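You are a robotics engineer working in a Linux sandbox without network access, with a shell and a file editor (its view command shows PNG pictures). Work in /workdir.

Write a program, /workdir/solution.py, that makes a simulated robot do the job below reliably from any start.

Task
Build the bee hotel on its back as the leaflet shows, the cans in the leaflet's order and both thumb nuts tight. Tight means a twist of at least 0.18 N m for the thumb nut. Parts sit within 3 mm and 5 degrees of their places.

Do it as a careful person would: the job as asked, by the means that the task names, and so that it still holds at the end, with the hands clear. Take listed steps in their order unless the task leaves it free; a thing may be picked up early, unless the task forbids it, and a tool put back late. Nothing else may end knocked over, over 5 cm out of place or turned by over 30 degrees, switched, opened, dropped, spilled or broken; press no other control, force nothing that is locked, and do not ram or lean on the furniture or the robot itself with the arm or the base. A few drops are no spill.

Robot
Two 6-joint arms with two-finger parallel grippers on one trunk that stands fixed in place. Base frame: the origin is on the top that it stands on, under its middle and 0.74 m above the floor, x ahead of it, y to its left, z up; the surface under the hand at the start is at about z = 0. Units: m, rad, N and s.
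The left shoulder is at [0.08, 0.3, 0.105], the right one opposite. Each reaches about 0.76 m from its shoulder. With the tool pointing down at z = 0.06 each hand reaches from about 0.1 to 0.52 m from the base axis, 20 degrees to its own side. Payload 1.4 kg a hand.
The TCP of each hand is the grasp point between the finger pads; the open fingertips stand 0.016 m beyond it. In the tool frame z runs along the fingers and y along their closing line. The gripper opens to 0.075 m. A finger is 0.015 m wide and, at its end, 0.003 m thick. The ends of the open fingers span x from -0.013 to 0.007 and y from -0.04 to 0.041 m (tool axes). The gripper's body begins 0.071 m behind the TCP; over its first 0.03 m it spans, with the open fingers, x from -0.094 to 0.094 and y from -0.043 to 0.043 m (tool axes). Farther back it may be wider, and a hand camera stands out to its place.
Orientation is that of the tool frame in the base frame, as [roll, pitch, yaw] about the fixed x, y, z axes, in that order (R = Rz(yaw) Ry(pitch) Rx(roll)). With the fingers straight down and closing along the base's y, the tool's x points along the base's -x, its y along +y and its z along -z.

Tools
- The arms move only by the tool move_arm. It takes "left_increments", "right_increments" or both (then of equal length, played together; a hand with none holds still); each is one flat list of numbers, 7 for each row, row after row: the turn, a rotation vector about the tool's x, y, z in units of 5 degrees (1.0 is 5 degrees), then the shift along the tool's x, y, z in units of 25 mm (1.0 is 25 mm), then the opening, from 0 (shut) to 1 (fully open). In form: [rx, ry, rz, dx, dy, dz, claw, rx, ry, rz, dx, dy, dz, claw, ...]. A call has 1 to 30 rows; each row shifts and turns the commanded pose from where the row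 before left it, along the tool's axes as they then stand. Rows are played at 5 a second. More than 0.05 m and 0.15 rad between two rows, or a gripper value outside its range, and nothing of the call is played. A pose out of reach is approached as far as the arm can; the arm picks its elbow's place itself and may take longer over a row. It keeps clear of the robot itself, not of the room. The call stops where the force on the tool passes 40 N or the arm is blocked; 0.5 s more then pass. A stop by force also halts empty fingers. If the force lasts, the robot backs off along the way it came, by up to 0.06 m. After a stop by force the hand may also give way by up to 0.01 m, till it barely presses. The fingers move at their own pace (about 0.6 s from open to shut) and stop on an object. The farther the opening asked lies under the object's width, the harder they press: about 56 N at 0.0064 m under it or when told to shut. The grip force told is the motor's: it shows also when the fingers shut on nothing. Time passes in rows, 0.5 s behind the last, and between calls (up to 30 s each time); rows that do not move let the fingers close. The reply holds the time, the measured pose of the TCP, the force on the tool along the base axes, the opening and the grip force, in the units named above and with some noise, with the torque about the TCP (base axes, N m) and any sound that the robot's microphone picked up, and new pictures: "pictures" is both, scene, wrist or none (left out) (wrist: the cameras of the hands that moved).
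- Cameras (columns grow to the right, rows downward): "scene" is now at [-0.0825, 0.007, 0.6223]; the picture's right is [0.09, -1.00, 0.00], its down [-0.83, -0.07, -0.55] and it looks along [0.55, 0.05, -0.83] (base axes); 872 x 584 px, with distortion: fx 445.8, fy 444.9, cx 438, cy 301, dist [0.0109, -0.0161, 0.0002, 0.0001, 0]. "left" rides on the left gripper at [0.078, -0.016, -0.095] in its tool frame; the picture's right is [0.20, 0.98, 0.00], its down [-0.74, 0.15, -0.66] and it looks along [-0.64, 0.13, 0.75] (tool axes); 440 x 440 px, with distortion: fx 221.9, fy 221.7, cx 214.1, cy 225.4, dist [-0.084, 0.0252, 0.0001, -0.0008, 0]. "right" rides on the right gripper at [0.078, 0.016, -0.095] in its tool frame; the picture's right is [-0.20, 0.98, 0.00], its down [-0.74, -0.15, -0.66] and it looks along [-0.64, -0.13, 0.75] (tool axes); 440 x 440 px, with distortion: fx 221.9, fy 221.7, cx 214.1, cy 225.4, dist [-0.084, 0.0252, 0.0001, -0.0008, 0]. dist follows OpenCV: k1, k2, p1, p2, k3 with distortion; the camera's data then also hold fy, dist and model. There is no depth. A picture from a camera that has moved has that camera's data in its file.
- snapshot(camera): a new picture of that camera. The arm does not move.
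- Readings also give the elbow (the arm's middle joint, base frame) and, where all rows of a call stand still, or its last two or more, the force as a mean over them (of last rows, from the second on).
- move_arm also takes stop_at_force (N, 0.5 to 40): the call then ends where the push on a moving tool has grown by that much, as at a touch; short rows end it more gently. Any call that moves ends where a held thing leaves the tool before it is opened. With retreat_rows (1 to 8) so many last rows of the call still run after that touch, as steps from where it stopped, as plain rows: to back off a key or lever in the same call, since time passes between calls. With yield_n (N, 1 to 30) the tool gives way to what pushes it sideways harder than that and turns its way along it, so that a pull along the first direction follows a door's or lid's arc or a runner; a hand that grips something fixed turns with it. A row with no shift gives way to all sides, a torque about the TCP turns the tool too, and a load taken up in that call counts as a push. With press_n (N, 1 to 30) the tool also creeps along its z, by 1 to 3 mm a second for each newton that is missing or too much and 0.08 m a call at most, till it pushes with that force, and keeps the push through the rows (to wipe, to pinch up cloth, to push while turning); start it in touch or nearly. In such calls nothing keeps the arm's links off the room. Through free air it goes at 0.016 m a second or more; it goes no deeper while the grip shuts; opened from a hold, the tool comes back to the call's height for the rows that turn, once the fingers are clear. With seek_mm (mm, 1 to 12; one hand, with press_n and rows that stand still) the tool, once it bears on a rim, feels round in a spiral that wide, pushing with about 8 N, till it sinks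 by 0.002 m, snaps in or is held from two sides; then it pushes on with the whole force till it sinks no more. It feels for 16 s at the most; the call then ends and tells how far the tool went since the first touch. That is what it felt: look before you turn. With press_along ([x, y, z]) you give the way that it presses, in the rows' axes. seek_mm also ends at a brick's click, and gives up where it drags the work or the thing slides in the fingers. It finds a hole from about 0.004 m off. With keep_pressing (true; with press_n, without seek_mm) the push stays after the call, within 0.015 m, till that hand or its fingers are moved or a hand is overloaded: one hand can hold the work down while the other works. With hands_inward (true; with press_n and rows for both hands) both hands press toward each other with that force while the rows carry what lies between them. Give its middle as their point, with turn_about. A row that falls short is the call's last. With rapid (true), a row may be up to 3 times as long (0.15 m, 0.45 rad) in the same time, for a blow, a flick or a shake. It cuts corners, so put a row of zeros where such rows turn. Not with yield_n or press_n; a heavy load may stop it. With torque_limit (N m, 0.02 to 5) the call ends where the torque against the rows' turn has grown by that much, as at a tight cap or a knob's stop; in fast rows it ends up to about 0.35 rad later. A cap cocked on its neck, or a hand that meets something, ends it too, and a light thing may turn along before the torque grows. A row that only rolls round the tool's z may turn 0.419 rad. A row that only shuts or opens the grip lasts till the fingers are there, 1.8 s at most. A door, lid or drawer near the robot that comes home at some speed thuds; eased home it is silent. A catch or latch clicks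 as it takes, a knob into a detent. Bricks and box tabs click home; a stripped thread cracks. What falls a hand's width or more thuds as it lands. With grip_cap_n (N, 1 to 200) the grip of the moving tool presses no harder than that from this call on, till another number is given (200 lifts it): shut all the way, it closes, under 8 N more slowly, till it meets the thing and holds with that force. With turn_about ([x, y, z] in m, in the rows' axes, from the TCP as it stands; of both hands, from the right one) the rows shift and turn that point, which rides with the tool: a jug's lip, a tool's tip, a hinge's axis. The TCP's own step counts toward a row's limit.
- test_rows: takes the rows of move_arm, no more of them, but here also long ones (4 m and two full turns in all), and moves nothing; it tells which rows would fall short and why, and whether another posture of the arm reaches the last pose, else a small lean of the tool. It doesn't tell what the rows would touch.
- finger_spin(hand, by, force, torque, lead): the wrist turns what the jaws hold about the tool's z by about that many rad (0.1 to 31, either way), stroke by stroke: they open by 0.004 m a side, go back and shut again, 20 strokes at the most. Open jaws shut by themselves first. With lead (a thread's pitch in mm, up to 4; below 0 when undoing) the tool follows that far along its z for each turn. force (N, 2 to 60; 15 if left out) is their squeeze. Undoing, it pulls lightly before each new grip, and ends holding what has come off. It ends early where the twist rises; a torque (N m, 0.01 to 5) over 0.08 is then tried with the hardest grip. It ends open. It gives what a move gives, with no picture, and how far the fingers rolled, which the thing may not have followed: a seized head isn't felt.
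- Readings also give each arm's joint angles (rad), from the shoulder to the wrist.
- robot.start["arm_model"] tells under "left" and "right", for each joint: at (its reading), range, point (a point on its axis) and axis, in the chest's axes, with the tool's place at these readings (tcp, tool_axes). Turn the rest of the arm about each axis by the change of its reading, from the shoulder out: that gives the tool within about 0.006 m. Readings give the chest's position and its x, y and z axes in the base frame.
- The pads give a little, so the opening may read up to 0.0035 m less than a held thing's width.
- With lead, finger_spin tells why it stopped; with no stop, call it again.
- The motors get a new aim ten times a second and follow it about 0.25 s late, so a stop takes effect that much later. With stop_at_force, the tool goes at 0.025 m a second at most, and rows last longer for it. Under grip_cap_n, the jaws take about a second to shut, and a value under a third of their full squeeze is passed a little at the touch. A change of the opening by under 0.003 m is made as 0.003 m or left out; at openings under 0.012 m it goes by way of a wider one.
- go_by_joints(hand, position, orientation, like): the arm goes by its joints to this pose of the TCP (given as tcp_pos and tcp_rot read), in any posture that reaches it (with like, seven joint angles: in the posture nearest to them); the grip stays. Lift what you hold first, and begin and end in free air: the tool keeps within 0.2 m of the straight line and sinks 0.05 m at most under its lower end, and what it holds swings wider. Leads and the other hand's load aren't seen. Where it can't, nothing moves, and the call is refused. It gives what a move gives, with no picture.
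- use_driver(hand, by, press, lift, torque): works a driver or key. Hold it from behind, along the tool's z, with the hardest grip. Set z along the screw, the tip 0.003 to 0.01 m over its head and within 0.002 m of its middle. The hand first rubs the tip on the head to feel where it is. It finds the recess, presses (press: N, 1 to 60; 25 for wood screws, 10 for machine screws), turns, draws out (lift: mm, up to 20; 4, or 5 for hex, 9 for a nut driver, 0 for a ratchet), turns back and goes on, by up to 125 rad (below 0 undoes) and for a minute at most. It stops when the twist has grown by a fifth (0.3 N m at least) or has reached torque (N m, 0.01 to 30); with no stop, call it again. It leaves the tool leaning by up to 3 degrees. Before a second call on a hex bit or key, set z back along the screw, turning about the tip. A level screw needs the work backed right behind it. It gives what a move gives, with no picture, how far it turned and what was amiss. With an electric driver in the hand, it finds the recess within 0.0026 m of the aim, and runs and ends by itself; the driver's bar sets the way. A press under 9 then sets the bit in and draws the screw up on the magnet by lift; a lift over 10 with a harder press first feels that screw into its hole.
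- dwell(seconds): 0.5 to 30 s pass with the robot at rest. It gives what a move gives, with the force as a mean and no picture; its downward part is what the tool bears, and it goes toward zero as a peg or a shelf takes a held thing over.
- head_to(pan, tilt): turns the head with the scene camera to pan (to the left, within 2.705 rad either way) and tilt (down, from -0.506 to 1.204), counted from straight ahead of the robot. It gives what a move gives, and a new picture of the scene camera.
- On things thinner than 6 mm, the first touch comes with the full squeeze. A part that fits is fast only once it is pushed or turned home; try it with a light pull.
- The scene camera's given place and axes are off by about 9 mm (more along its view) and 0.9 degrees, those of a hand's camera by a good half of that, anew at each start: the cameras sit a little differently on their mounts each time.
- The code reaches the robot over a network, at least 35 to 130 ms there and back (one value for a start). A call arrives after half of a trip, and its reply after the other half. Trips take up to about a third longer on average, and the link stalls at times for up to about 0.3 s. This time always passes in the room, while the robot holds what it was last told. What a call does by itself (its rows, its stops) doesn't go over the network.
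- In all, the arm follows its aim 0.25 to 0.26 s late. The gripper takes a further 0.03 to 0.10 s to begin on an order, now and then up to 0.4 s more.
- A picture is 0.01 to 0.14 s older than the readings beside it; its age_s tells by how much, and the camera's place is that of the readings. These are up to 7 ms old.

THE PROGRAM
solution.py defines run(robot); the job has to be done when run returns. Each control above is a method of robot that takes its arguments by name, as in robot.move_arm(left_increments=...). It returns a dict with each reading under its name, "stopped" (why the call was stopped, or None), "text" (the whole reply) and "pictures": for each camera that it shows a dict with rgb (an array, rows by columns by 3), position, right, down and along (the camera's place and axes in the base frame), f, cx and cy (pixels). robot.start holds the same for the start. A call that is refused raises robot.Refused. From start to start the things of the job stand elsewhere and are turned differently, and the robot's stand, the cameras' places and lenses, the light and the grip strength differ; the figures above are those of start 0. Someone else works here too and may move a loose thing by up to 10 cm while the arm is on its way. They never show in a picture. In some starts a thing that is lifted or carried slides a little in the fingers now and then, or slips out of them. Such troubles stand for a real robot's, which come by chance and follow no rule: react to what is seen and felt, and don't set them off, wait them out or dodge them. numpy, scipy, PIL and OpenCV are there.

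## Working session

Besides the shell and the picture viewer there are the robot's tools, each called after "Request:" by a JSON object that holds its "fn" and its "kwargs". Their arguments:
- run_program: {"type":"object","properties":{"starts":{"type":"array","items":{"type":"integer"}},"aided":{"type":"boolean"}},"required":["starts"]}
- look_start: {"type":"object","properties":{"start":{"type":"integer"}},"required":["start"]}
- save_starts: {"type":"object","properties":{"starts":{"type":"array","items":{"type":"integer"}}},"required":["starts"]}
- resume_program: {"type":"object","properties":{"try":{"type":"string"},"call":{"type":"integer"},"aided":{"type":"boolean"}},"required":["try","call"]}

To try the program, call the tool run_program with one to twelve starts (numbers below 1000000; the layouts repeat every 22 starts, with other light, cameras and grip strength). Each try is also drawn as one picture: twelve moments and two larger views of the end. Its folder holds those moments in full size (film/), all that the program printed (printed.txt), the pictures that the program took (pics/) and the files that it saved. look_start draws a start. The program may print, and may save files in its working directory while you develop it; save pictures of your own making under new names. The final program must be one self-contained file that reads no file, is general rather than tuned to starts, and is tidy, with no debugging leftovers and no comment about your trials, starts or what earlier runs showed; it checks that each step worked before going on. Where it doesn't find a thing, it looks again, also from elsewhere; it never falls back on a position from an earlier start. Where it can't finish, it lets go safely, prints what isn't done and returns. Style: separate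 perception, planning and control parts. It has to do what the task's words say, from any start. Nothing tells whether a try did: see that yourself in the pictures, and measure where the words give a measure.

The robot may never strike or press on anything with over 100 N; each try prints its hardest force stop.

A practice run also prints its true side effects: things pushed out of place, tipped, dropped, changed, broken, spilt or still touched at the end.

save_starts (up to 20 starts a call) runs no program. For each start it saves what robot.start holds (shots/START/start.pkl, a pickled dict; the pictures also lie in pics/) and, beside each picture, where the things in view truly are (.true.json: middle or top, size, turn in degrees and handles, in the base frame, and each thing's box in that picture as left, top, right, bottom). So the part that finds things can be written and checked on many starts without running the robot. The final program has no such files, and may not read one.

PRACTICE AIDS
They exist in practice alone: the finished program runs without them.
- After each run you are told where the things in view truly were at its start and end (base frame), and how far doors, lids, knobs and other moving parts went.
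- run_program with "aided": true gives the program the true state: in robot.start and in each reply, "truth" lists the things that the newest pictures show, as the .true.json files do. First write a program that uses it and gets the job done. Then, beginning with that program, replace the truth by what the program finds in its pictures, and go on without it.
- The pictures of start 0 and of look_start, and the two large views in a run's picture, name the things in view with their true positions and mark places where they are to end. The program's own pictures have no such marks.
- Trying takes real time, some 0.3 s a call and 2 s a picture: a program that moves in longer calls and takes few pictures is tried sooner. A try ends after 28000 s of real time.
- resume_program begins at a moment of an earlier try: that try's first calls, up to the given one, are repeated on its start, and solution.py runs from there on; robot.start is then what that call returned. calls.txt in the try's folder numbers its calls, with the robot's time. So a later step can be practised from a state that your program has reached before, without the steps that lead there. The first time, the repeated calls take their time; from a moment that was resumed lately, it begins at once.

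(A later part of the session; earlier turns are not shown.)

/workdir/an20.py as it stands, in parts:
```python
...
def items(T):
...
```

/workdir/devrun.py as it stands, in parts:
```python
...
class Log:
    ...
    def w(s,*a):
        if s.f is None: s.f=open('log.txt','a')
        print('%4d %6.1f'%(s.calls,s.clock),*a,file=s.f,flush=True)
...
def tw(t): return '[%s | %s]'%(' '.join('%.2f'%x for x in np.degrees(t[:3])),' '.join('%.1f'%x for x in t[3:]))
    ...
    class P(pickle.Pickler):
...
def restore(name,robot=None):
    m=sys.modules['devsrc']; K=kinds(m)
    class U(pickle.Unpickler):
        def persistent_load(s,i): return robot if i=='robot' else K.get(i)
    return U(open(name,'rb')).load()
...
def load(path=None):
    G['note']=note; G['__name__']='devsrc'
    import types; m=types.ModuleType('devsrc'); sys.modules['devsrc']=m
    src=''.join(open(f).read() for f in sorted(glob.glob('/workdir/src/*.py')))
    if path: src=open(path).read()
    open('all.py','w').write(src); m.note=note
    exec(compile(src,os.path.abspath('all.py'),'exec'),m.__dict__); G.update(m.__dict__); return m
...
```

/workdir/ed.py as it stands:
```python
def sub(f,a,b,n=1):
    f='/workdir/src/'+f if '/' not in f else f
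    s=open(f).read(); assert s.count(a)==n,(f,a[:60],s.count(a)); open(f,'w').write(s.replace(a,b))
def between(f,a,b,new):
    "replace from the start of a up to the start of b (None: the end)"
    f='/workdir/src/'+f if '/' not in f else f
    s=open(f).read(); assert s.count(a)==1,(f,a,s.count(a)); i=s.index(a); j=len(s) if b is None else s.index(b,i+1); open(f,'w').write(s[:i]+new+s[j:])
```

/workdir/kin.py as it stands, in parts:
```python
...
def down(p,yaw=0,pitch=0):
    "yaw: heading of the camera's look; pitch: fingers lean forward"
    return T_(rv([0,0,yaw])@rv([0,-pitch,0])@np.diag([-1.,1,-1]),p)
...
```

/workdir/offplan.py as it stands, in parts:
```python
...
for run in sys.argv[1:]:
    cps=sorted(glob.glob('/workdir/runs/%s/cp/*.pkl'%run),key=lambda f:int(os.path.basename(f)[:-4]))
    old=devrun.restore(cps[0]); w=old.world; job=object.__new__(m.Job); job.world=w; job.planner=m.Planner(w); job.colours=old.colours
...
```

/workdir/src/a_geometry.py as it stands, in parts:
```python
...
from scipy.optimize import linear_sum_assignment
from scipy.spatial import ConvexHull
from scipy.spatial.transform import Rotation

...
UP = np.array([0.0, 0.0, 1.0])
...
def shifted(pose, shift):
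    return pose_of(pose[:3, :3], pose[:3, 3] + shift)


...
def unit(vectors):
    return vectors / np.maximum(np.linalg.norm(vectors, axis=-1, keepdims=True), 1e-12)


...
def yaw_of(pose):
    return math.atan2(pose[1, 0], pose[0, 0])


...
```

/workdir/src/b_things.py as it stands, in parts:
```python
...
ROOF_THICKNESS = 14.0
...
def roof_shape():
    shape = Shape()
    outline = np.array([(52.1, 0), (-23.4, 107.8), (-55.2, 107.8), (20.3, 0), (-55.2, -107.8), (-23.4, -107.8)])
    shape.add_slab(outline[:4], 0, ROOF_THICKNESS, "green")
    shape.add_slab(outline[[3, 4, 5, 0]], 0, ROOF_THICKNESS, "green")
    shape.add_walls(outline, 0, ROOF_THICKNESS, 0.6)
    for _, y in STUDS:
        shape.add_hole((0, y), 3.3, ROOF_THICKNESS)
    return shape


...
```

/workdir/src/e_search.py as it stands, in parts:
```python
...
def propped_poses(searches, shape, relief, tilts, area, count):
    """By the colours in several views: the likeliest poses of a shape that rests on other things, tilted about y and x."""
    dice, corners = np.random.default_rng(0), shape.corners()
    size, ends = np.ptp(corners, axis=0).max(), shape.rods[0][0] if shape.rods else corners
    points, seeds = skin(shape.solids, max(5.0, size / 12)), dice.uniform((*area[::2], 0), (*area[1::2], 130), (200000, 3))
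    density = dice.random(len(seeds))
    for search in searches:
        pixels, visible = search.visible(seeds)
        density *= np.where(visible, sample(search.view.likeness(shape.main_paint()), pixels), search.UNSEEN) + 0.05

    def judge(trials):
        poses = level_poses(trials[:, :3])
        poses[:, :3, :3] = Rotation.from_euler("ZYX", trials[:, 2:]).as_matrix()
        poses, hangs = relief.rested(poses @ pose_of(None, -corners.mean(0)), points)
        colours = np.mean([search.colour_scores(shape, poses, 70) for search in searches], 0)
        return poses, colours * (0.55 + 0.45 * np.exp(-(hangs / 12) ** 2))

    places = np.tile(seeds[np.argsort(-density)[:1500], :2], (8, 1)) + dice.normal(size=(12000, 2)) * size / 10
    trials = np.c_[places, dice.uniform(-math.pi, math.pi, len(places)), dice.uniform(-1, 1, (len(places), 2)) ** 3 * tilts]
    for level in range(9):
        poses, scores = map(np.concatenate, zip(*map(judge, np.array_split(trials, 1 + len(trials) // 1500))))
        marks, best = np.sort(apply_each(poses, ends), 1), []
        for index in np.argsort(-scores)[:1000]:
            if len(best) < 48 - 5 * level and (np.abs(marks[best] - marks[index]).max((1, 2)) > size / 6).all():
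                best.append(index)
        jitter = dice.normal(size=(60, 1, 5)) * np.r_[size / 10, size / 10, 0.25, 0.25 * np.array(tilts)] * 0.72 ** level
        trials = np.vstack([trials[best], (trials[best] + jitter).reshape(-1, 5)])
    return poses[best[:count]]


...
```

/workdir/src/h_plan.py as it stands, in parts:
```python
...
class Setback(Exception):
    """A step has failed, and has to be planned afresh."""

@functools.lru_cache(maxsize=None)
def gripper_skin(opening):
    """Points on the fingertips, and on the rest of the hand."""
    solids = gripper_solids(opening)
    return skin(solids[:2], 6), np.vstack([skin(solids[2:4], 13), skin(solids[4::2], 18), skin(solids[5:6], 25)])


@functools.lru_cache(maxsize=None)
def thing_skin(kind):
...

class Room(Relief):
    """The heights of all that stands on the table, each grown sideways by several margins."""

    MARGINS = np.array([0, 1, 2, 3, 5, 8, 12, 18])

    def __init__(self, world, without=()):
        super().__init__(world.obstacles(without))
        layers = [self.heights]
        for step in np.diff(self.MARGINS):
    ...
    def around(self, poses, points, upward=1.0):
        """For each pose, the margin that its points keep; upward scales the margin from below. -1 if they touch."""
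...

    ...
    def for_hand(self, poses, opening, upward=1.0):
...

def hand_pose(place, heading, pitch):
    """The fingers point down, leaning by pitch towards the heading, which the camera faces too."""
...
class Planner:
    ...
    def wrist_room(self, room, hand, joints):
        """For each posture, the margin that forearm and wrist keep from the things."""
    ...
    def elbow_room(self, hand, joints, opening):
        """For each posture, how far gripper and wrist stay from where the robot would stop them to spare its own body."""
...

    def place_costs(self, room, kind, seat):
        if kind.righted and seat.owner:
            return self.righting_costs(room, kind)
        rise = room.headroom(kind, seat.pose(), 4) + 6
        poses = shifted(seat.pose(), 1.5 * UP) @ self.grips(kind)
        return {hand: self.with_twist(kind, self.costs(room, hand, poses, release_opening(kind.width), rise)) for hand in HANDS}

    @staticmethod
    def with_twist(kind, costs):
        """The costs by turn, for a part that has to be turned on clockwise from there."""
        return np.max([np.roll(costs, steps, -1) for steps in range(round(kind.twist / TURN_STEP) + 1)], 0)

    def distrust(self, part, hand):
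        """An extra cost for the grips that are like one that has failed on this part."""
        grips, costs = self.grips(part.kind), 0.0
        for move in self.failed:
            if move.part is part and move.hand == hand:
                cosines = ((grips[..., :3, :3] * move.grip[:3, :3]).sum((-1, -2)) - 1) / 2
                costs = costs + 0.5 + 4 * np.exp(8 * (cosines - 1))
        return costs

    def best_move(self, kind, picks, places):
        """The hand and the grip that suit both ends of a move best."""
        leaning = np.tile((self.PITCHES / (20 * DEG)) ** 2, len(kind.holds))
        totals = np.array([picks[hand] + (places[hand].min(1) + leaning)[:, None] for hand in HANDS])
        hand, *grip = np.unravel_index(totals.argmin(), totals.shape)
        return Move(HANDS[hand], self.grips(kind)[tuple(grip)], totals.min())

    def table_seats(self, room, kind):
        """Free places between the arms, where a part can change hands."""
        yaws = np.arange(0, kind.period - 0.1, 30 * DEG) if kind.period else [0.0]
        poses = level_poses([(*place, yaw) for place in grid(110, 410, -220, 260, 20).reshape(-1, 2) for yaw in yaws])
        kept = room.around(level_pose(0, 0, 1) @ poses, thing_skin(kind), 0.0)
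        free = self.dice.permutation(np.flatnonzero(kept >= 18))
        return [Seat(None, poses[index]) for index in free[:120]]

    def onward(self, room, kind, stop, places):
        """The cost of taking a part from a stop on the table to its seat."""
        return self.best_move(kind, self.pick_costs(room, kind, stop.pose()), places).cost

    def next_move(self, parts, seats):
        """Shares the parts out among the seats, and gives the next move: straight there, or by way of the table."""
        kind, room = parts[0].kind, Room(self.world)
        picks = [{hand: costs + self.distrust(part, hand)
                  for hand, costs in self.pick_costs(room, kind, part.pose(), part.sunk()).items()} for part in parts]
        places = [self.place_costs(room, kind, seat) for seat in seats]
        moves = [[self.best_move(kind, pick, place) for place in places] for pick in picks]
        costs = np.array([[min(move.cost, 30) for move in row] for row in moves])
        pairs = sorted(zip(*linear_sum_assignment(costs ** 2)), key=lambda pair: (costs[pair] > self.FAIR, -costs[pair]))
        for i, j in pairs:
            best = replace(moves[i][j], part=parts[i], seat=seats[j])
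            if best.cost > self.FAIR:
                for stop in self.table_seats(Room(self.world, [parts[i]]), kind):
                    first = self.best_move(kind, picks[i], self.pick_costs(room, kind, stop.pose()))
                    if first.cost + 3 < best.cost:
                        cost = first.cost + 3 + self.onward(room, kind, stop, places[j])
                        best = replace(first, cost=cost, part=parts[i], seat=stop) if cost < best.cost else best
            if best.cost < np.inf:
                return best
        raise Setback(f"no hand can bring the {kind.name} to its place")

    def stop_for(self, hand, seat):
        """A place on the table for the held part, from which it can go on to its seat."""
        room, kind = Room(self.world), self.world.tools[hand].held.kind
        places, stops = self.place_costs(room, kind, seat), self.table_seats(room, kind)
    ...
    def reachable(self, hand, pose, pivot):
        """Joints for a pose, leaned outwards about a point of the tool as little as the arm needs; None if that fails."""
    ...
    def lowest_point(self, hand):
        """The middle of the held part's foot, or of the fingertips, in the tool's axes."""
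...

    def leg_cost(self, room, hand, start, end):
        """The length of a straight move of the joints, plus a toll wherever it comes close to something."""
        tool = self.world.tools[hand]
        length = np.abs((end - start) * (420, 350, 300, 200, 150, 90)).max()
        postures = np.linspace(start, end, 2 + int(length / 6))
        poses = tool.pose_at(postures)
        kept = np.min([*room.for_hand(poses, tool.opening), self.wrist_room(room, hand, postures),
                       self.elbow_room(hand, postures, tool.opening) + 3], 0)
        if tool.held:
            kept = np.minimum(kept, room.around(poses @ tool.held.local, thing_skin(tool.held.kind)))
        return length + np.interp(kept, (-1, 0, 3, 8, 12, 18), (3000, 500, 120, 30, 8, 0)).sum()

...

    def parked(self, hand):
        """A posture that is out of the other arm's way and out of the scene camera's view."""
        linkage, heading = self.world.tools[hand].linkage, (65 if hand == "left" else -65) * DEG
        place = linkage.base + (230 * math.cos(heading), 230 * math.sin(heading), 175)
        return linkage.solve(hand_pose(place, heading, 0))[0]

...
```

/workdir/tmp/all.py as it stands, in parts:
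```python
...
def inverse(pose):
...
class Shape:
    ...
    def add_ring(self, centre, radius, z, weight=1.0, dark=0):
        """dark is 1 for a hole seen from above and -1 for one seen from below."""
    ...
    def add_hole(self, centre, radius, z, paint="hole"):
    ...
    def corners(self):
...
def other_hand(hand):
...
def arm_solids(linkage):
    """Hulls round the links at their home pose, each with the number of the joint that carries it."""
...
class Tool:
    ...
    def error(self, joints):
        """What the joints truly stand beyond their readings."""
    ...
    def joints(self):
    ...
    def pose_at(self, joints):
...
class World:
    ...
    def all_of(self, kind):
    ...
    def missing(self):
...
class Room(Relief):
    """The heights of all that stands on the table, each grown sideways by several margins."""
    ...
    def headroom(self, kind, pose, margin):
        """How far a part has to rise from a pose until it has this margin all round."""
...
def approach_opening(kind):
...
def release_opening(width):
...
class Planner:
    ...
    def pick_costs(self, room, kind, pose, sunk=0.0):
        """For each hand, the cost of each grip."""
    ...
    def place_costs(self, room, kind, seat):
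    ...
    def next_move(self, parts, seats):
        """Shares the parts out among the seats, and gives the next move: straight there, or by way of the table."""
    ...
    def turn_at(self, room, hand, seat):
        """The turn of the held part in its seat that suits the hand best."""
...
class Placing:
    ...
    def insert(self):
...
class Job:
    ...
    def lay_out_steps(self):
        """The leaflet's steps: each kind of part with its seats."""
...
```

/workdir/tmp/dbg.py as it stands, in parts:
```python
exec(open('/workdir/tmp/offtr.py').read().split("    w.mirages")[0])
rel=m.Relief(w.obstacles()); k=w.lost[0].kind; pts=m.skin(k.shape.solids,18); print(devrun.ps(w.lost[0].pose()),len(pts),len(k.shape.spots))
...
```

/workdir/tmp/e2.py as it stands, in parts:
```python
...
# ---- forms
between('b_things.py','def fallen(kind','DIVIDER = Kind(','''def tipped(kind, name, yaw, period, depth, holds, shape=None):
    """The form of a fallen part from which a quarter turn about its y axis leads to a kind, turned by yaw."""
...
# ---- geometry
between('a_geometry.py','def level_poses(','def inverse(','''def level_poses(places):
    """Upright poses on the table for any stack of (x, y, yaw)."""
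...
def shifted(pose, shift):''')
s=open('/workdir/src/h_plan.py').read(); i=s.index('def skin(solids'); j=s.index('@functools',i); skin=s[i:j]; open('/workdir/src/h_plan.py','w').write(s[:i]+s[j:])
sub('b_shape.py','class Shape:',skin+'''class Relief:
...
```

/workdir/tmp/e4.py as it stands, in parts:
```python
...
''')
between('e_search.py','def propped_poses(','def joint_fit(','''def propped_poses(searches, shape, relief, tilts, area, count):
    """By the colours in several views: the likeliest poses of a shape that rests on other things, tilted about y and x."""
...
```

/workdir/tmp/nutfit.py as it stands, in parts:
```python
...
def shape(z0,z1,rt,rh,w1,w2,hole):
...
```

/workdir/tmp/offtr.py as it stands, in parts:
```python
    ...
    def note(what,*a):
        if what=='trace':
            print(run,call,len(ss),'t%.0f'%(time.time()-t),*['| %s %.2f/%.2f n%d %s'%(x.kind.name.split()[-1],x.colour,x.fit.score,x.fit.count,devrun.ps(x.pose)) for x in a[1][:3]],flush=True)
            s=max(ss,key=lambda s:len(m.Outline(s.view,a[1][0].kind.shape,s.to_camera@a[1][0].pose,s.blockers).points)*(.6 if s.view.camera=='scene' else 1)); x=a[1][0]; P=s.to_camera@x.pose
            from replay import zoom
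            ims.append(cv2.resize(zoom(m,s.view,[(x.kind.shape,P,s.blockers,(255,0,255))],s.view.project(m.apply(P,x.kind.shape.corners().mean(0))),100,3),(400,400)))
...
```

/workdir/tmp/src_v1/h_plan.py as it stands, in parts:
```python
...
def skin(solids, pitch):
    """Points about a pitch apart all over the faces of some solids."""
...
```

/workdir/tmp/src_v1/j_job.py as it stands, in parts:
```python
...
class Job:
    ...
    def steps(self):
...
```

```bash
cd /workdir; cat > tmp/e1.py <<'EOF'
from ed import *
sub('b_things.py','''        shape.add_hole((0, y), 3.3, ROOF_THICKNESS)
''','''        shape.add_ring((0, y), 3.3, ROOF_THICKNESS, dark=1)
''')
sub('e_search.py','''        trials = np.vstack([trials[best], (trials[best] + jitter).reshape(-1, 5)])
''','''        trials = np.vstack([trials[best], (trials[best] + jitter).reshape(-1, 5)])
        trials[:, 3:] = np.clip(trials[:, 3:], np.negative(tilts), tilts)
''')
sub('/workdir/tmp/offtr.py',"            s=max(ss,","            if not a[1]: return\n            s=max(ss,")
EOF
PYTHONPATH=. python3 tmp/e1.py; python3 tmp/offtr.py 033_start3:782 033_start3:869 033_start7:67 033_start7:746 033_start7:833 033_start8:178 033_start8:77 033_start8:52 033_start8:875 033_start9:62 033_start9:658 2>&1 | tail -20
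```

```text
033_start3 782 5 t4 | roof 0.90/0.82 n151 (337.1 -78.2 26.8 y24.8 l0.1) | roof 0.90/0.82 n158 (337.1 -78.2 26.8 y24.8 l0.1) | roof 0.70/0.27 n174 (338.7 -86.2 50.2 y33.5 l35.5)
033_start3 869 5 t4 | roof 0.89/0.82 n158 (337.2 -78.2 26.7 y24.8 l0.1) | roof 0.89/0.82 n156 (337.2 -78.2 26.7 y24.8 l0.1)
033_start7 67 5 t9 | side 0.36/0.28 n75 (396.6 488.7 72.9 y-85.4 l38.4) | side 0.45/0.25 n63 (392.8 481.5 48.0 y-76.2 l26.6) | side 0.47/0.25 n48 (358.5 336.1 48.5 y-37.1 l26.7)
033_start7 746 5 t4 | roof 0.92/0.89 n172 (385.6 -74.1 10.5 y4.5 l14.0) | roof 0.92/0.89 n172 (385.6 -74.1 10.5 y4.5 l14.0)
033_start7 833 5 t4 | roof 0.92/0.89 n172 (385.6 -74.3 10.3 y4.3 l14.0)
033_start8 178 5 t13 | block 0.76/0.72 n268 (392.2 344.3 35.4 y-2.9 l17.3) | side 0.74/0.44 n106 (389.1 342.8 41.1 y-92.5 l20.5) | side 0.57/0.28 n110 (375.9 343.9 17.8 y-91.7 l8.0)
033_start8 77 3 t6 | divider 0.64/0.53 n84 (475.3 594.0 8.4 y-1.6 l0.5) | divider 0.64/0.43 n91 (503.3 592.1 6.1 y-3.9 l46.3) | side 0.69/0.41 n94 (495.2 654.5 24.1 y-101.7 l46.6)
033_start8 52 1 t3 | divider 0.66/0.53 n89 (503.8 597.4 3.8 y-3.9 l43.3) | divider 0.66/0.52 n86 (472.0 588.5 5.9 y-2.3 l4.1) | side 0.89/0.42 n52 (401.7 680.0 63.2 y-65.3 l40.7)
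033_start8 875 5 t7 | nut 0.58/0.68 n48 (265.7 289.0 77.1 y-106.5 l3.6) | nut 0.53/0.63 n23 (263.6 288.2 76.9 y38.9 l9.8) | head 0.55/0.46 n42 (263.2 286.4 77.1 y-133.2 l14.6)
033_start9 62 5 t9 | divider 0.64/0.64 n94 (465.5 294.7 31.0 y-50.5 l20.3) | side 0.47/0.33 n53 (360.2 364.9 65.1 y76.9 l6.9) | side 0.39/0.31 n22 (336.7 434.1 86.1 y-63.0 l38.2)
033_start9 658 5 t11 | side 0.74/0.77 n63 (252.3 186.0 49.6 y-169.0 l39.6) | side 0.74/0.76 n64 (252.6 184.6 49.5 y-169.0 l39.6) | side 0.74/0.76 n64 (253.2 182.2 49.7 y-168.9 l40.0)
```

View /workdir/tmp/a.png

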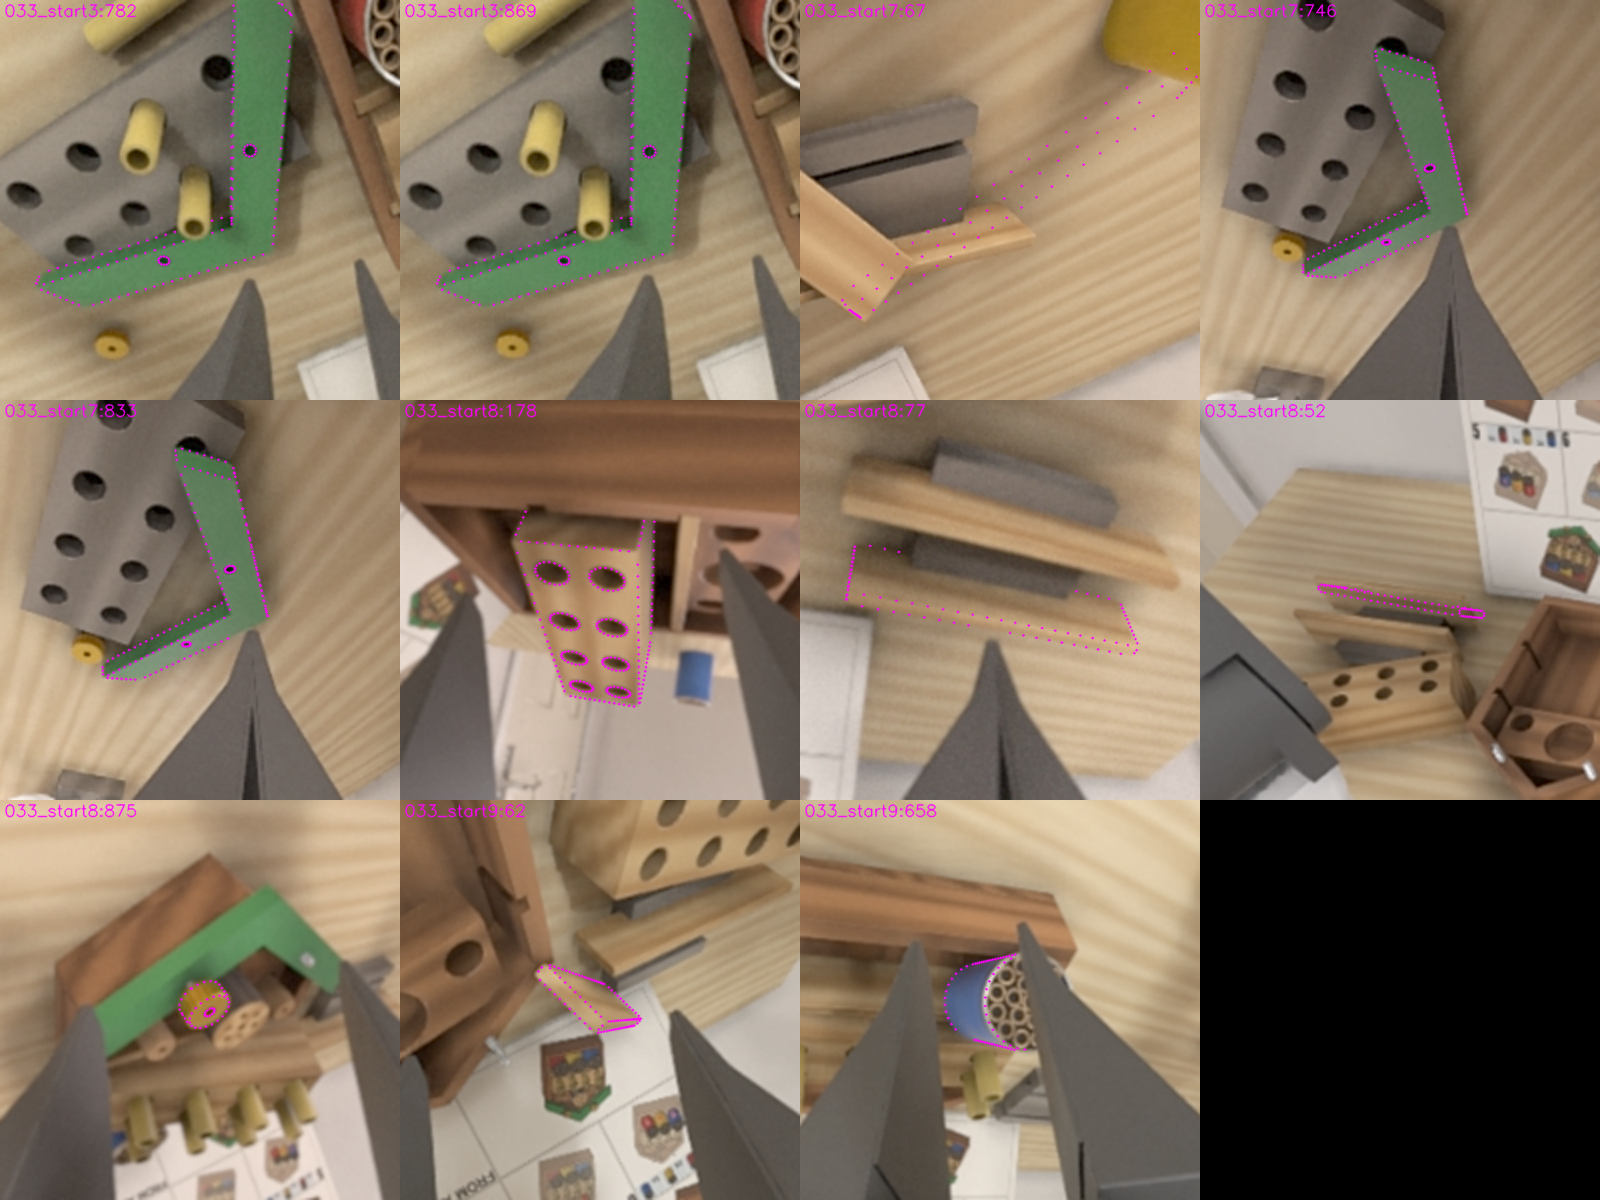

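```bash
cd /workdir; python3 lg.py 033_start8 0 2000 -s -q | cut -c1-520; for r in runs/02[6-9]_* runs/033*; do echo -n "$(basename $r): "; grep -h " route " $r/log.txt | awk '$5>2500{printf "%s:%d ",$1,$5}'; echo; done
```

```text
survey ['blue', 'yellow', 'red'] [] 
24 divider left 3.46 SETBACK dropped on purpose divider (482.5 569.2 115.8 y-1.9 l7.9) SETBACK the divider has slipped out trace 1 side 0.98/0.91 (233.9 595.4 60.9 y-47.8 l42.1) side 0.98/0.74 (245.7 571.3 61.9 y-53.5 l52.2) divider 0.89/0.67 (386.7 595.6 61.0 y155.4 l40.1) confirm divider on its side [False, False] (233.9 595.4 60.9 y-47.8 l42.1) confirm divider on its end [False, False] (353.2 437.4 -0.0 y138.4 l0.0) SETBACK a divider is not to be found trace 3 side 0.88/0.44 (479.2 617.2 33.9 y-97.8 l51.5) divid
106 divider left 1.29 D0.7 TT SETBACK no hand can bring the divider to its place SETBACK no hand can bring the divider to its place SETBACK no hand can bring the divider to its place SETBACK no hand can bring the divider to its place SETBACK no hand can bring the divider to its place SETBACK stuck no hand can bring the divider to its place 
144 block left 0.93 SETBACK dropped on purpose block (381.3 355.4 84.0 y-0.0 l1.7) SETBACK the block has slipped out trace 5 block 0.78/0.72 (392.2 344.3 35.4 y177.1 l17.3) side 0.78/0.57 (382.5 341.4 41.3 y-93.7 l16.5) end 0.77/0.35 (373.5 286.5 72.4 y27.5 l61.0) confirm block [True, True, True, True] (392.7 344.4 34.9 y176.9 l17.1) SETBACK no hand can bring the block to its place SETBACK no hand can bring the block to its place SETBACK no hand can bring the block to its place SETBACK no hand can bring the block t
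385 cane left 2.82 D-0.4 FT 
414 blue can left 9.38 relay D-2.4 T 
438 blue can left 4.92 D-1.3 TT SETBACK no hand can bring the yellow can to its place SETBACK no hand can bring the yellow can to its place SETBACK no hand can bring the yellow can to its place SETBACK no hand can bring the yellow can to its place SETBACK no hand can bring the yellow can to its place SETBACK no hand can bring the yellow can to its place SETBACK no hand can bring the yellow can to its place SETBACK stuck no hand can bring the yellow can to its place 
484 red can left 4.01 B-2.4/-2.4 B-2.6/-2.6 B-2.6/-2.6 B-2.9/-2.9 B-2.9/-2.9 B-2.8/-2.8 B-2.9/-2.9 B-3.0/-3.0 B-2.9/-2.9 B-2.2/-2.2 SETBACK the red can does not go in D-2.1 T[-0.0 -0.0 -0.1 -0.4 -2.7 -0.1] SETBACK no hand can bring the red can to its place SETBACK no hand can bring the red can to its place SETBACK no hand can bring the red can to its place SETBACK no hand can bring the red can to its place SETBACK no hand can bring the red can to its place SETBACK no hand can bring the red can to its place SETBACK 
652 cork left 3.95 SETBACK the fingers do not get down beside the cork 
661 cork left 5.37 B-0.1/-0.1 D-0.1 TT 
693 cork left 0.70 B-0.1/-0.1 D0.1 TT 
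727 log left 2.81 STOP('stopped in row 7 (left hand): the held thing left the tool; the comma) SETBACK the log has slipped out adopt log (352.9 100.7 0.0 y0.0 l0.0) merit 0.46 confirm log [True, True, True, True] (353.0 100.5 0.0 y0.0 l0.0) 
812 thumb nut left 0.39 on -0.01 0.32 pull -0.20 1.64 TTT 
841 thumb nut left 0.12 call move_arm {'left_increments': 14} {'heard': 'thud'} [-1.6, -0.8, -1.5] [-0.02, -0.05, 0.02] 0.0346 SETBACK dropped on purpose thumb nut (269.6 315.0 142.9 y19.8 l3.6) call dwell {'seconds': 1.0} {'heard': 'thud, thud'} SETBACK the thumb nut has slipped out trace 5 nut 0.54/0.69 (265.7 289.0 77.1 y73.7 l3.4) side 0.56/0.58 (273.0 281.2 78.9 y-43.8 l70.6) head 0.56/0.51 (267.4 290.7 77.2 y-140.7 l13.4) confirm thumb nut [True, True, True, True] (265.7 288.7 76.8 y73.7 l3.3) 
885 thumb nut left 0.98 SETBACK the frame has moved SETBACK the frame has moved D2.3 T adopt divider (392.8 482.4 0.0 y145.0 l0.0) merit 0.08 
923 thumb nut left 1.68 SETBACK the frame has moved SETBACK the frame has moved D-0.3 T 
960 thumb nut left 2.68 SETBACK dropped on purpose thumb nut (360.7 210.5 127.8 y144.8 l2.0) SETBACK the thumb nut has slipped out adopt thumb nut (368.0 154.5 0.0 y-0.0 l0.0) merit 0.44 confirm thumb nut [True, True, True, True] (367.8 154.2 0.1 y-0.0 l0.0) 
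991 thumb nut left 4.39 SETBACK the frame has moved SETBACK the frame has moved SETBACK stuck the frame has moved D-0.6 T
026_start12: 132:3548 
026_start13: 
026_start14: 
026_start15: 
026_start16: 
026_start17: 
026_start18: 
026_start19: 
026_start20: 
026_start21: 
026_start4: 
026_start5: 
027_start21: 
028_start17: 
029_start13: 
029_start14: 
029_start15: 
029_start16: 
029_start17: 561:3509 
029_start21: 
029_start22: 
029_start23: 
029_start24: 
029_start26: 
029_start33: 
029_start34: 
033_start3: 
033_start7: 
033_start8: 154:15460 499:22601 897:3854 
033_start9: 401:22700 680:2891 923:3858 
```

```bash
cd /workdir; python3 offplan.py 033_start8 033_start3 033_start7 033_start9 032_start1 032_start2 032_start13 032_start15; ls runs | grep -E "start8$"; python3 lg.py 026_start12 125 134 "route|see" | cut -c1-150 | tail -30;  python3 lg.py 029_start17 555 563 "route" | cut -c1-150 | tail -12
```

```text
start8 divid: l2/24 l1/12 | block: l1/0 | blue : l3/24 | yello: l9/18 | red c: l5/12 | cork: l3/24 l1/12 | log: l3/6 | roof: l3/12 | thumb: l0/12 l0/0 | l p0 180 | l p0 180 t11
start3 divid: l0/0 l0/0 | block: l1/0 | blue : l3/12 | yello: l4/12 | red c: l4/12 | cork: l0/0 l0/0 | log: l3/24 | roof: r5/12* l1/0 | thumb: r3/30 r3/0* l0/6 | l p6 180 | l p12 120 t14
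start7 divid: l0/0 l0/0 | block: l1/12 | blue : l3/12 | yello: l4/12 | red c: l7/12 | cork: l0/0 l0/0 | log: l2/0 | roof: r4/0* l0/0 | thumb: l2/24 l0/6 | l p6 165 | l p12 135 t10
start9 divid: l1/0 l1/0 | block: l1/0 | blue : l3/12 | yello: l5/18 | red c: l6/18 | cork: l3/24 l0/6 | log: l3/18 | roof: r4/35 | thumb: l4/30 l0/6 | l p6 180 | l p18 135 t3
start1 divid: l1/12 l1/6 | block: l1/12 | blue : l3/12 | yello: l5/18 | red c: r6/35 | cork: r1/6 l0/6 | log: r3/18 | roof: r4/0* r2/12 | thumb: r1/18 l1/18 | l p24 105 | r p24 120 t6
start2 divid: l1/0 l1/0 | block: l1/6 | blue : l3/18 | yello: l4/12 | red c: l6/12 | cork: l0/6 l0/0 | log: r5/0* l2/6 | roof: r3/24 | thumb: l3/24 r3/30 | l p18 135 | l p18 120 t9
start13 divid: l2/18 l1/6 | block: l3/18 | blue : l3/12 | yello: l6/12 | red c: r5/6 | cork: r2/24 r2/12 | log: r3/12 | roof: r1/6 | thumb: r2/24 r0/12 | l p24 90 | r p18 120 t3
start15 divid: l2/0 l1/12 | block: l1/0 | blue : l4/24 | yello: l4/12 | red c: l3/12 | cork: r6/42 l2/12 | log: l3/24 | roof: l2/12 | thumb: l1/18 l0/6 | l p6 180 | l p6 180 t3
013_start8
033_start8
125 see left frame 0.73 s1 n138 [0.00 -0.08 -0.01 | 0.2 0.3 -0.1] 
125 see left stand 0.76 s2 n130 [-0.00 -0.00 0.03 | 0.7 -0.1 -0.0] 
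125 see left red can 0.62 s3 n52 [0.01 -0.01 0.07 | 0.3 -0.6 -0.1] 
125 see left red can 0.73 s0 n52 [0.02 0.00 0.00 | 0.9 -0.8 -0.0] loose 1 
125 see left yellow can 0.73 s4 n28 [-0.02 -0.01 -0.01 | 0.1 -0.6 -0.2] 
125 see left block 0.78 s2 n230 [-0.03 -0.01 -0.14 | -0.1 0.2 0.2] 
125 pick block left [True] (276.8 353.6 0.1 y6.6 l0.0) pitch 0.00 
126 settle 0.37 0.04 
127 see left frame 0.68 s0 n95 [0.00 -0.03 -0.03 | -0.1 0.0 -0.1] 
127 see left stand 0.72 s1 n118 [-0.04 0.04 -0.02 | 0.2 -0.1 0.2] 
127 see left red can 0.75 s1 n35 [-0.01 -0.01 0.04 | 0.3 -0.3 -0.1] 
127 see left yellow can 0.68 s0 n20 [-0.01 0.00 0.00 | -0.0 -0.2 -0.1] 
127 see left block 0.76 s2 n228 [-0.00 -0.03 -0.02 | -0.2 0.2 0.1] 
127 pick block left [True] (276.9 353.6 0.1 y6.6 l0.0) pitch 0.00 
129 settle 0.31 -0.25 
130 call move_arm {'left_increments': 2, 'grip_cap_n': 200} {} [-0.7, -0.4, 1.7] [-0.09, -0.04, -0.03] 0.0556 
130 width 55.60 
132 see left frame 0.69 s0 n51 [0.01 0.01 -0.02 | -0.2 0.1 -0.2] 
132 see left stand 0.75 s1 n117 [-0.02 -0.01 -0.01 | 0.4 -0.1 0.1] 
132 see left red can 0.70 s2 n67 [0.03 -0.01 -0.04 | -0.3 0.3 -0.0] 
132 see left yellow can 0.58 s3 n18 [-0.01 -0.00 -0.03 | 0.2 -0.4 -0.1] 
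132 see left blue can 0.64 s3 n36 [-0.03 0.00 0.06 | 0.5 -0.3 0.2] 
132 see left block 0.11 s3 n210 [-0.77 -0.06 -0.24 | -0.7 -1.0 0.3] 
132 see left block 0.26 s28 n208 [-10.96 0.49 0.33 | -2.6 -10.0 -3.6] loose 1 
132 see left block 0.78 s17 n211 [-0.07 0.07 -0.47 | -3.0 0.2 -18.2] loose 3 
132 held [True] (2.7 -0.2 81.9 y90.5 l179.9) 
132 place block (325.1 89.7 9.5 y0.8 l0.1) clear 46.00 
132 route left 3548.93 
133 call move_arm {'left_increments': 20} {'stopped': 'stopped in row 1 (left hand): the held thing left the tool; the commanded pose is now the measu
133 SETBACK the block has slipped out

555 settle 0.05 -0.53 
556 pick roof right [True] (477.8 -141.5 0.2 y0.1 l0.0) pitch 30.00 
558 settle 1.00 -1.18 
559 call move_arm {'right_increments': 2, 'grip_cap_n': 200} {} [0.9, -0.8, 2.9] [-0.05, 0.08, -0.05] 0.0251 
559 width 25.10 
561 held [True] (-18.0 -76.8 19.4 y-124.4 l142.9) 
561 place roof (473.5 112.3 55.2 y0.9 l0.1) clear 20.80 
561 route right 3509.04 
562 call move_arm {'right_increments': 18} {'stopped': 'stopped in row 1 (right hand): the held thing left the tool; the commanded pose is now the mea
562 SETBACK the roof has slipped out
```

```bash
cd /workdir; python3 lg.py 033_start9 372 404 "route" | cut -c1-190 | tail -32; python3 lg.py 033_start8 150 156 "route" | cut -c1-190; python3 lg.py 033_start8 494 500 "route" | cut -c1-190; python3 lg.py 033_start9 675 682 "route" | cut -c1-190
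```

```text
373 settle 0.23 0.94 
374 call move_arm {'left_increments': 2, 'grip_cap_n': 200} {} [-0.6, 1.3, 0.3] [-0.01, 0.06, 0.01] 0.0148 
374 width 14.80 
376 held [True] (2.7 0.0 17.5 y0.2 l167.7) 
376 place cane on its side (170.0 120.0 0.0 y0.0 l0.0) clear 0.00 
376 route left 631.35 
379 settle 1.08 0.83 
381 settle 0.65 0.07 
382 down 0.19 0.26 
386 placed [True] [-0. -0. -0.08 -4.32 0.29 -0.01] 
387 plan cane on its side right 3.95 direct 
387 route left 904.58 
390 route right 1159.98 
393 pick cane on its side right [True] (174.3 119.5 -0.0 y180.0 l0.0) pitch 35.00 
394 settle 0.52 -0.34 
395 pick cane on its side right [True] (174.4 119.5 0.0 y179.9 l0.0) pitch 35.00 
397 settle 1.52 1.60 
398 settle 0.42 -1.22 
399 call move_arm {'right_increments': 2, 'grip_cap_n': 200} {} [0.6, 0.6, 1.5] [0.01, 0.05, -0.02] 0.0144 
399 width 14.40 
401 held [True] (29.3 -0.1 17.7 y0.2 l145.2) 
401 place cane (130.0 -120.0 0.0 y0.0 l0.0) clear 0.00 
401 route right 22700.96

151 settle 0.55 -0.65 
152 call move_arm {'left_increments': 2, 'grip_cap_n': 200} {} [0.4, -0.7, 1.8] [0.04, 0.14, -0.01] 0.0557 
152 width 55.70 
154 held [True] (-0.0 -0.6 62.8 y-89.9 l179.7) 
154 place block (376.9 327.8 9.5 y176.8 l0.1) clear 46.00 
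154 route left 15460.51 
155 SETBACK dropped on purpose block (381.3 355.4 84.0 y-0.0 l1.7) 
156 call dwell {'seconds': 1.0} {}

494 settle 1.51 -0.28 
495 settle 1.48 -0.28 
496 settle 1.37 -0.21 
497 call move_arm {'left_increments': 2, 'grip_cap_n': 200} {} [-0.1, -0.6, 0.3] [-0.04, 0.04, 0.0] 0.0517 
497 width 51.70 
499 held [True] (0.3 -0.8 67.4 y-90.0 l179.5) 
499 place red can (445.1 379.6 9.5 y176.8 l0.0) clear 46.00 
499 route left 22601.29

675 ends blue can on its side True 0.88 0.99 
675 pick blue can on its side left [True] (251.9 185.2 50.0 y-169.3 l39.6) pitch 35.00 
677 settle 0.49 -0.03 
678 call move_arm {'left_increments': 2, 'grip_cap_n': 200} {} [1.0, 1.2, 2.5] [0.04, -0.02, 0.01] 0.0515 
678 width 51.50 
680 held [True] (28.8 0.2 32.1 y0.1 l145.8) 
680 place blue can (190.0 260.0 0.0 y0.0 l0.0) clear 0.00 
680 route left 2891.92
```

```bash
cd /workdir; cat > tmp/e1.py <<'EOF'
from ed import *
sub('a_geometry.py','from scipy.spatial import ConvexHull\n','from scipy.sparse.csgraph import dijkstra\nfrom scipy.spatial import ConvexHull\n')
between('h_plan.py','@functools.lru_cache(maxsize=None)\ndef thing_skin','class Room','''@functools.lru_cache(maxsize=None)
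def thing_skin(kind, whole=False):
    """Points all over a part; of a long one just those near its foot, unless the whole is asked for."""
    points = skin(kind.shape.solids, float(np.clip(np.ptp(kind.shape.corners(), axis=0).max() / 12, 6, 9)))
    return points[points[:, 2] < 0.3 * kind.height + 6] if kind.period and not whole else points


''')
between('h_plan.py','    def leg_cost(','    def parked(','''    @staticmethod
    def leg_length(start, end):
        return np.abs((end - start) * (420, 350, 300, 200, 150, 90)).max(-1)

    def leg_toll(self, room, hand, start, end, leaving):
        """For coming close to things on a straight move of the joints; infinite if it touches, other than on leaving."""
        tool, part = self.world.tools[hand], self.world.tools[hand].held
        postures = np.linspace(start, end, 2 + int(self.leg_length(start, end) / 6))[1:]
        poses = tool.pose_at(postures)
        kept = np.min([*room.for_hand(poses, tool.opening), self.wrist_room(room, hand, postures)], 0)
        if part:
            kept = np.minimum(kept, room.around(poses @ part.local, thing_skin(part.kind, part.has_fallen)))
        if (kept[3 if leaving else 0:] < 0).any():
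            return np.inf
        kept = np.minimum(kept, self.elbow_room(hand, postures, tool.opening) + 3)
        return np.interp(kept, (-1, 0, 3, 8, 12, 18), (3000, 500, 120, 30, 8, 0)).sum()

    def detours(self, hand, joints):
        """Postures above a given one: with the hand turned the same way, and with the fingers straight down."""
        tool, pivot = self.world.tools[hand], self.lowest_point(hand)
        pose, base = tool.pose_at(joints), tool.linkage.base
        inward = unit((base - pose[:3, 3]) * (1, 1, 0))
        room_inward = max(0.0, (base - pose[:3, 3]) @ inward - 230)
        poses = [shifted(pose, up * UP + min(back, room_inward) * inward)
                 for up, back in ((25, 0), (50, 0), (80, 0), (115, 0), (50, 50), (90, 70), (130, 140))]
        poses += [hand_pose(base + height * UP - reach * inward, yaw_of(pose) + math.pi, 0)
                  for reach, height in ((260, 190), (340, 190), (280, 250))]
        return [via for via in (self.reachable(hand, each, pivot) for each in poses) if via is not None]

    def route(self, room, hand, goal):
        """Joint postures that lead from where the arm is to the goal, round and over the things."""
        start = self.world.tools[hand].joints()
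        postures = np.array([start, goal, *self.detours(hand, start), *self.detours(hand, goal)])
        costs, checked = self.leg_length(postures[:, None], postures) + 20, set()
        while True:
            totals, previous = dijkstra(costs, indices=0, return_predecessors=True)
            if totals[1] == np.inf:
                raise Setback(f"the {hand} hand has no free way there")
            stops = [1]
            while stops[0]:
                stops.insert(0, previous[stops[0]])
            legs = set(zip(stops, stops[1:])) - checked
            if not legs:
                note("route", hand, totals[1], len(stops) - 1, len(checked))  #dev
                return list(postures[stops[1:]])
            for first, last in legs:
                costs[first, last] += self.leg_toll(room, hand, postures[first], postures[last], first == 0)
            checked |= legs

''')
EOF
PYTHONPATH=. python3 tmp/e1.py; for r in runs/0{24,25,26,29,30,31,32,33}_*; do [ -d $r/cp ] && echo -n "$(basename $r) "; done
```

```text
024_start11 024_start6 026_start12 026_start13 026_start14 026_start15 026_start16 026_start17 026_start18 026_start19 026_start20 026_start21 026_start4 026_start5 029_start13 029_start14 029_start15 029_start16 029_start17 029_start21 029_start22 029_start23 029_start24 029_start26 029_start33 029_start34 031_start13 031_start15 032_start1 032_start13 032_start15 032_start2 033_start3 033_start7 033_start8 033_start9 
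```

```bash
cd /workdir; cat > offroute.py <<'EOF'
"offline: plan the whole job with routes from the first checkpoint of runs"
import sys,glob,os,time; sys.path.insert(0,'/workdir'); os.chdir('/workdir/tmp')
import devrun; from devrun import np
m=devrun.load(); R=[]
m.note=lambda what,*a: R.append(a) if what=='route' else None
def patch(w):
    for k,v in dict(lost=[],mirages=[]).items(): w.__dict__.setdefault(k,v)
    for t in w.things:
        for k,v in dict(has_fallen=False,propped=False).items(): t.__dict__.setdefault(k,v)
    for h,t in w.tools.items(): t.__dict__.setdefault('gap',0.0); w.links[h]=m.arm_solids(t.linkage)
def put(tool,j): tool.reading=j-tool.error(j); tool.known=None
for run in sys.argv[1:]:
    cps=sorted(glob.glob('/workdir/runs/%s/cp/*.pkl'%run),key=lambda f:int(os.path.basename(f)[:-4]))
    old=devrun.restore(cps[0]); w=old.world; patch(w); job=object.__new__(m.Job); job.world=w; job.planner=P=m.Planner(w); job.colours=old.colours
    if w.missing(): print(run,'missing'); continue
    out=[]; t0=time.time(); job.lay_out_steps(); worst=0
    def go(h,j,tag):
        global worst
        t=time.time(); tool=w.tools[h]
        if j is None: out.append(tag+':UNREACH'); return
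        try:
            P.route(m.Room(w),h,j); c=R[-1]
            if c[1]>1800: out.append('%s:%.0f/%d'%(tag,c[1],c[2]))
        except m.Setback: out.append(tag+':NOWAY')
        worst=max(worst,time.time()-t); put(tool,j)
    def to(h,pose,tag): go(h,P.reachable(h,pose,P.lowest_point(h)),tag)
    for kind,seats in job.steps:
        for _ in range(20):
            op=[x for x in seats if not x.part]
            if not op: break
            try: mv=P.next_move([p for p in w.all_of(kind) if not p.fitted],op)
            except m.Setback: out.append(kind.name+':FAIL'); break
            if mv.cost>6.5: out.append('%s cost %.0f'%(kind.name,mv.cost))
            h,part=mv.hand,mv.part; tool=w.tools[h]; o=m.other_hand(h)
            if np.abs(P.parked(o)-w.tools[o].joints()).max()>.1: go(o,P.parked(o),'park')
            tool.opening=m.approach_opening(kind); to(h,m.shifted(part.pose()@mv.grip,(kind.depth+25)*m.UP),'pick '+kind.name)
            sunk=m.Room(w,[part]).headroom(kind,part.pose(),1); pose=part.pose()@mv.grip
            part.parent,part.local,tool.held,tool.gap,tool.opening=tool,m.inverse(mv.grip),part,kind.width,kind.width
            put(tool,P.reachable(h,m.shifted(pose,(sunk+14)*m.UP),P.lowest_point(h)))
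            room=m.Room(w); tw,c=P.turn_at(room,h,mv.seat); clear=max(room.headroom(kind,mv.seat.pose(),6),mv.seat.depth)
            if c==np.inf: out.append(kind.name+':noturn')
            seatpose=mv.seat.pose()@tw@mv.grip; to(h,m.shifted(seatpose,(clear+16)*m.UP),'place '+kind.name)
            part.parent,part.local,tool.held,tool.opening=mv.seat.owner,mv.seat.local@tw,None,m.release_opening(kind.width)
            put(tool,P.reachable(h,m.shifted(seatpose,(kind.depth+18)*m.UP),P.lowest_point(h)))
            if mv.seat.owner: mv.seat.part=part; part.fitted=True
    print(run,' | '.join(out),'worst %.1f t%.0f'%(worst,time.time()-t0),flush=True)
EOF
(python3 offroute.py 024_start11 024_start6 026_start12 026_start16 026_start17 026_start18 026_start19 026_start20 026_start21 026_start4 026_start5 > tmp/o1.txt 2>&1 &) ; python3 offroute.py 029_start14 029_start22 032_start1 032_start13 032_start15 032_start2 033_start3 033_start7 033_start8 033_start9; sleep 15; cat tmp/o1.txt
```

```text
029_start14 yellow can cost 19 worst 0.2 t15
029_start22 red can cost 9 worst 0.3 t12
032_start1  worst 0.5 t10
032_start13  worst 0.2 t6
032_start15  worst 0.3 t7
032_start2  worst 0.5 t13
033_start3  worst 0.4 t17
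033_start7 red can cost 7 worst 0.2 t13
033_start8 yellow can cost 9 worst 0.2 t14
033_start9  worst 0.2 t7
024_start11  worst 0.4 t8
024_start6  worst 0.6 t8
026_start12  worst 0.3 t7
026_start16  worst 0.2 t6
026_start17  worst 0.3 t7
026_start18 missing
026_start19  worst 0.2 t13
026_start20  worst 0.3 t6
026_start21 missing
026_start4  worst 0.4 t17
026_start5  worst 0.3 t13
```

```bash
cd /workdir; grep -h " plan .*can" runs/029_start14/log.txt runs/026_start14/log.txt runs/029_start22/log.txt | grep -v cane; cat > tmp/o2.py <<'EOF'
exec(open('/workdir/offroute.py').read().split("for run in")[0])
run=sys.argv[1]; cps=sorted(glob.glob('/workdir/runs/%s/cp/*.pkl'%run),key=lambda f:int(os.path.basename(f)[:-4]))
old=devrun.restore(cps[int(sys.argv[2])]); w=old.world; patch(w); P=m.Planner(w)
for t in w.things:
    if not t.parent or 'can' in t.kind.name.split(): print(t.kind.name,devrun.ps(t.pose()))
kind,seats=old.steps[int(sys.argv[3])]; part=w.one(kind); room=m.Room(w)
pk=P.pick_costs(room,kind,part.pose()); pl=P.place_costs(room,kind,seats[0])
print(np.degrees(P.PITCHES))
for h in m.HANDS: print(h,'pick',pk[h].min(1),'\n  place',pl[h].min(1))
EOF
python3 tmp/o2.py 029_start14 12 4
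```

```text
 327  350.9 plan blue can left 2.47 direct
 356  380.1 plan yellow can left 12.43 direct
 388  416.1 plan red can left 5.42 direct
 359  379.7 plan blue can left 2.47 direct
 390  480.7 plan blue can left 2.71 direct
 417  507.2 plan yellow can left 4.41 direct
 446  538.0 plan red can left 9.95 relay
 468  570.6 plan red can right 5.57 direct
frame (375.0 412.4 -0.5 y-4.4 l0.0)
rack (306.4 172.1 0.4 y21.6 l0.1)
stand (402.2 633.6 0.1 y176.0 l0.0)
roof (569.8 -2.8 -0.1 y88.2 l0.0)
red can (278.5 621.3 0.1 y0.0 l0.0)
yellow can (397.9 827.0 -0.1 y-0.0 l0.0)
log (173.2 138.3 -0.1 y0.0 l0.0)
thumb nut (452.4 107.4 0.0 y-0.0 l0.0)
thumb nut (297.2 -29.2 -0.0 y0.0 l0.0)
cork (100.4 65.4 0.0 y-0.0 l0.0)
cork (404.9 249.1 0.2 y-0.0 l0.1)
leaflet (530.7 420.7 1.3 y2.1 l0.4)
blue can (290.9 473.7 9.8 y85.6 l0.2)
[-48. -42. -36. -24. -12.   0.   6.  12.  18.  24.  30.  35.  42.  48.  58.]
left pick [ inf  inf  inf  inf  inf  inf  inf  inf  inf  inf  inf  inf  inf 6.26 5.62] 
  place [ 7.08  2.51  9.14 13.33  9.38  8.21  5.84  3.26  2.03  2.04  2.04  0.54  0.55  0.55  3.01]
right pick [inf inf inf inf inf inf inf inf inf inf inf inf inf inf inf] 
  place [inf inf inf inf inf inf inf inf inf inf inf inf inf inf inf]
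```

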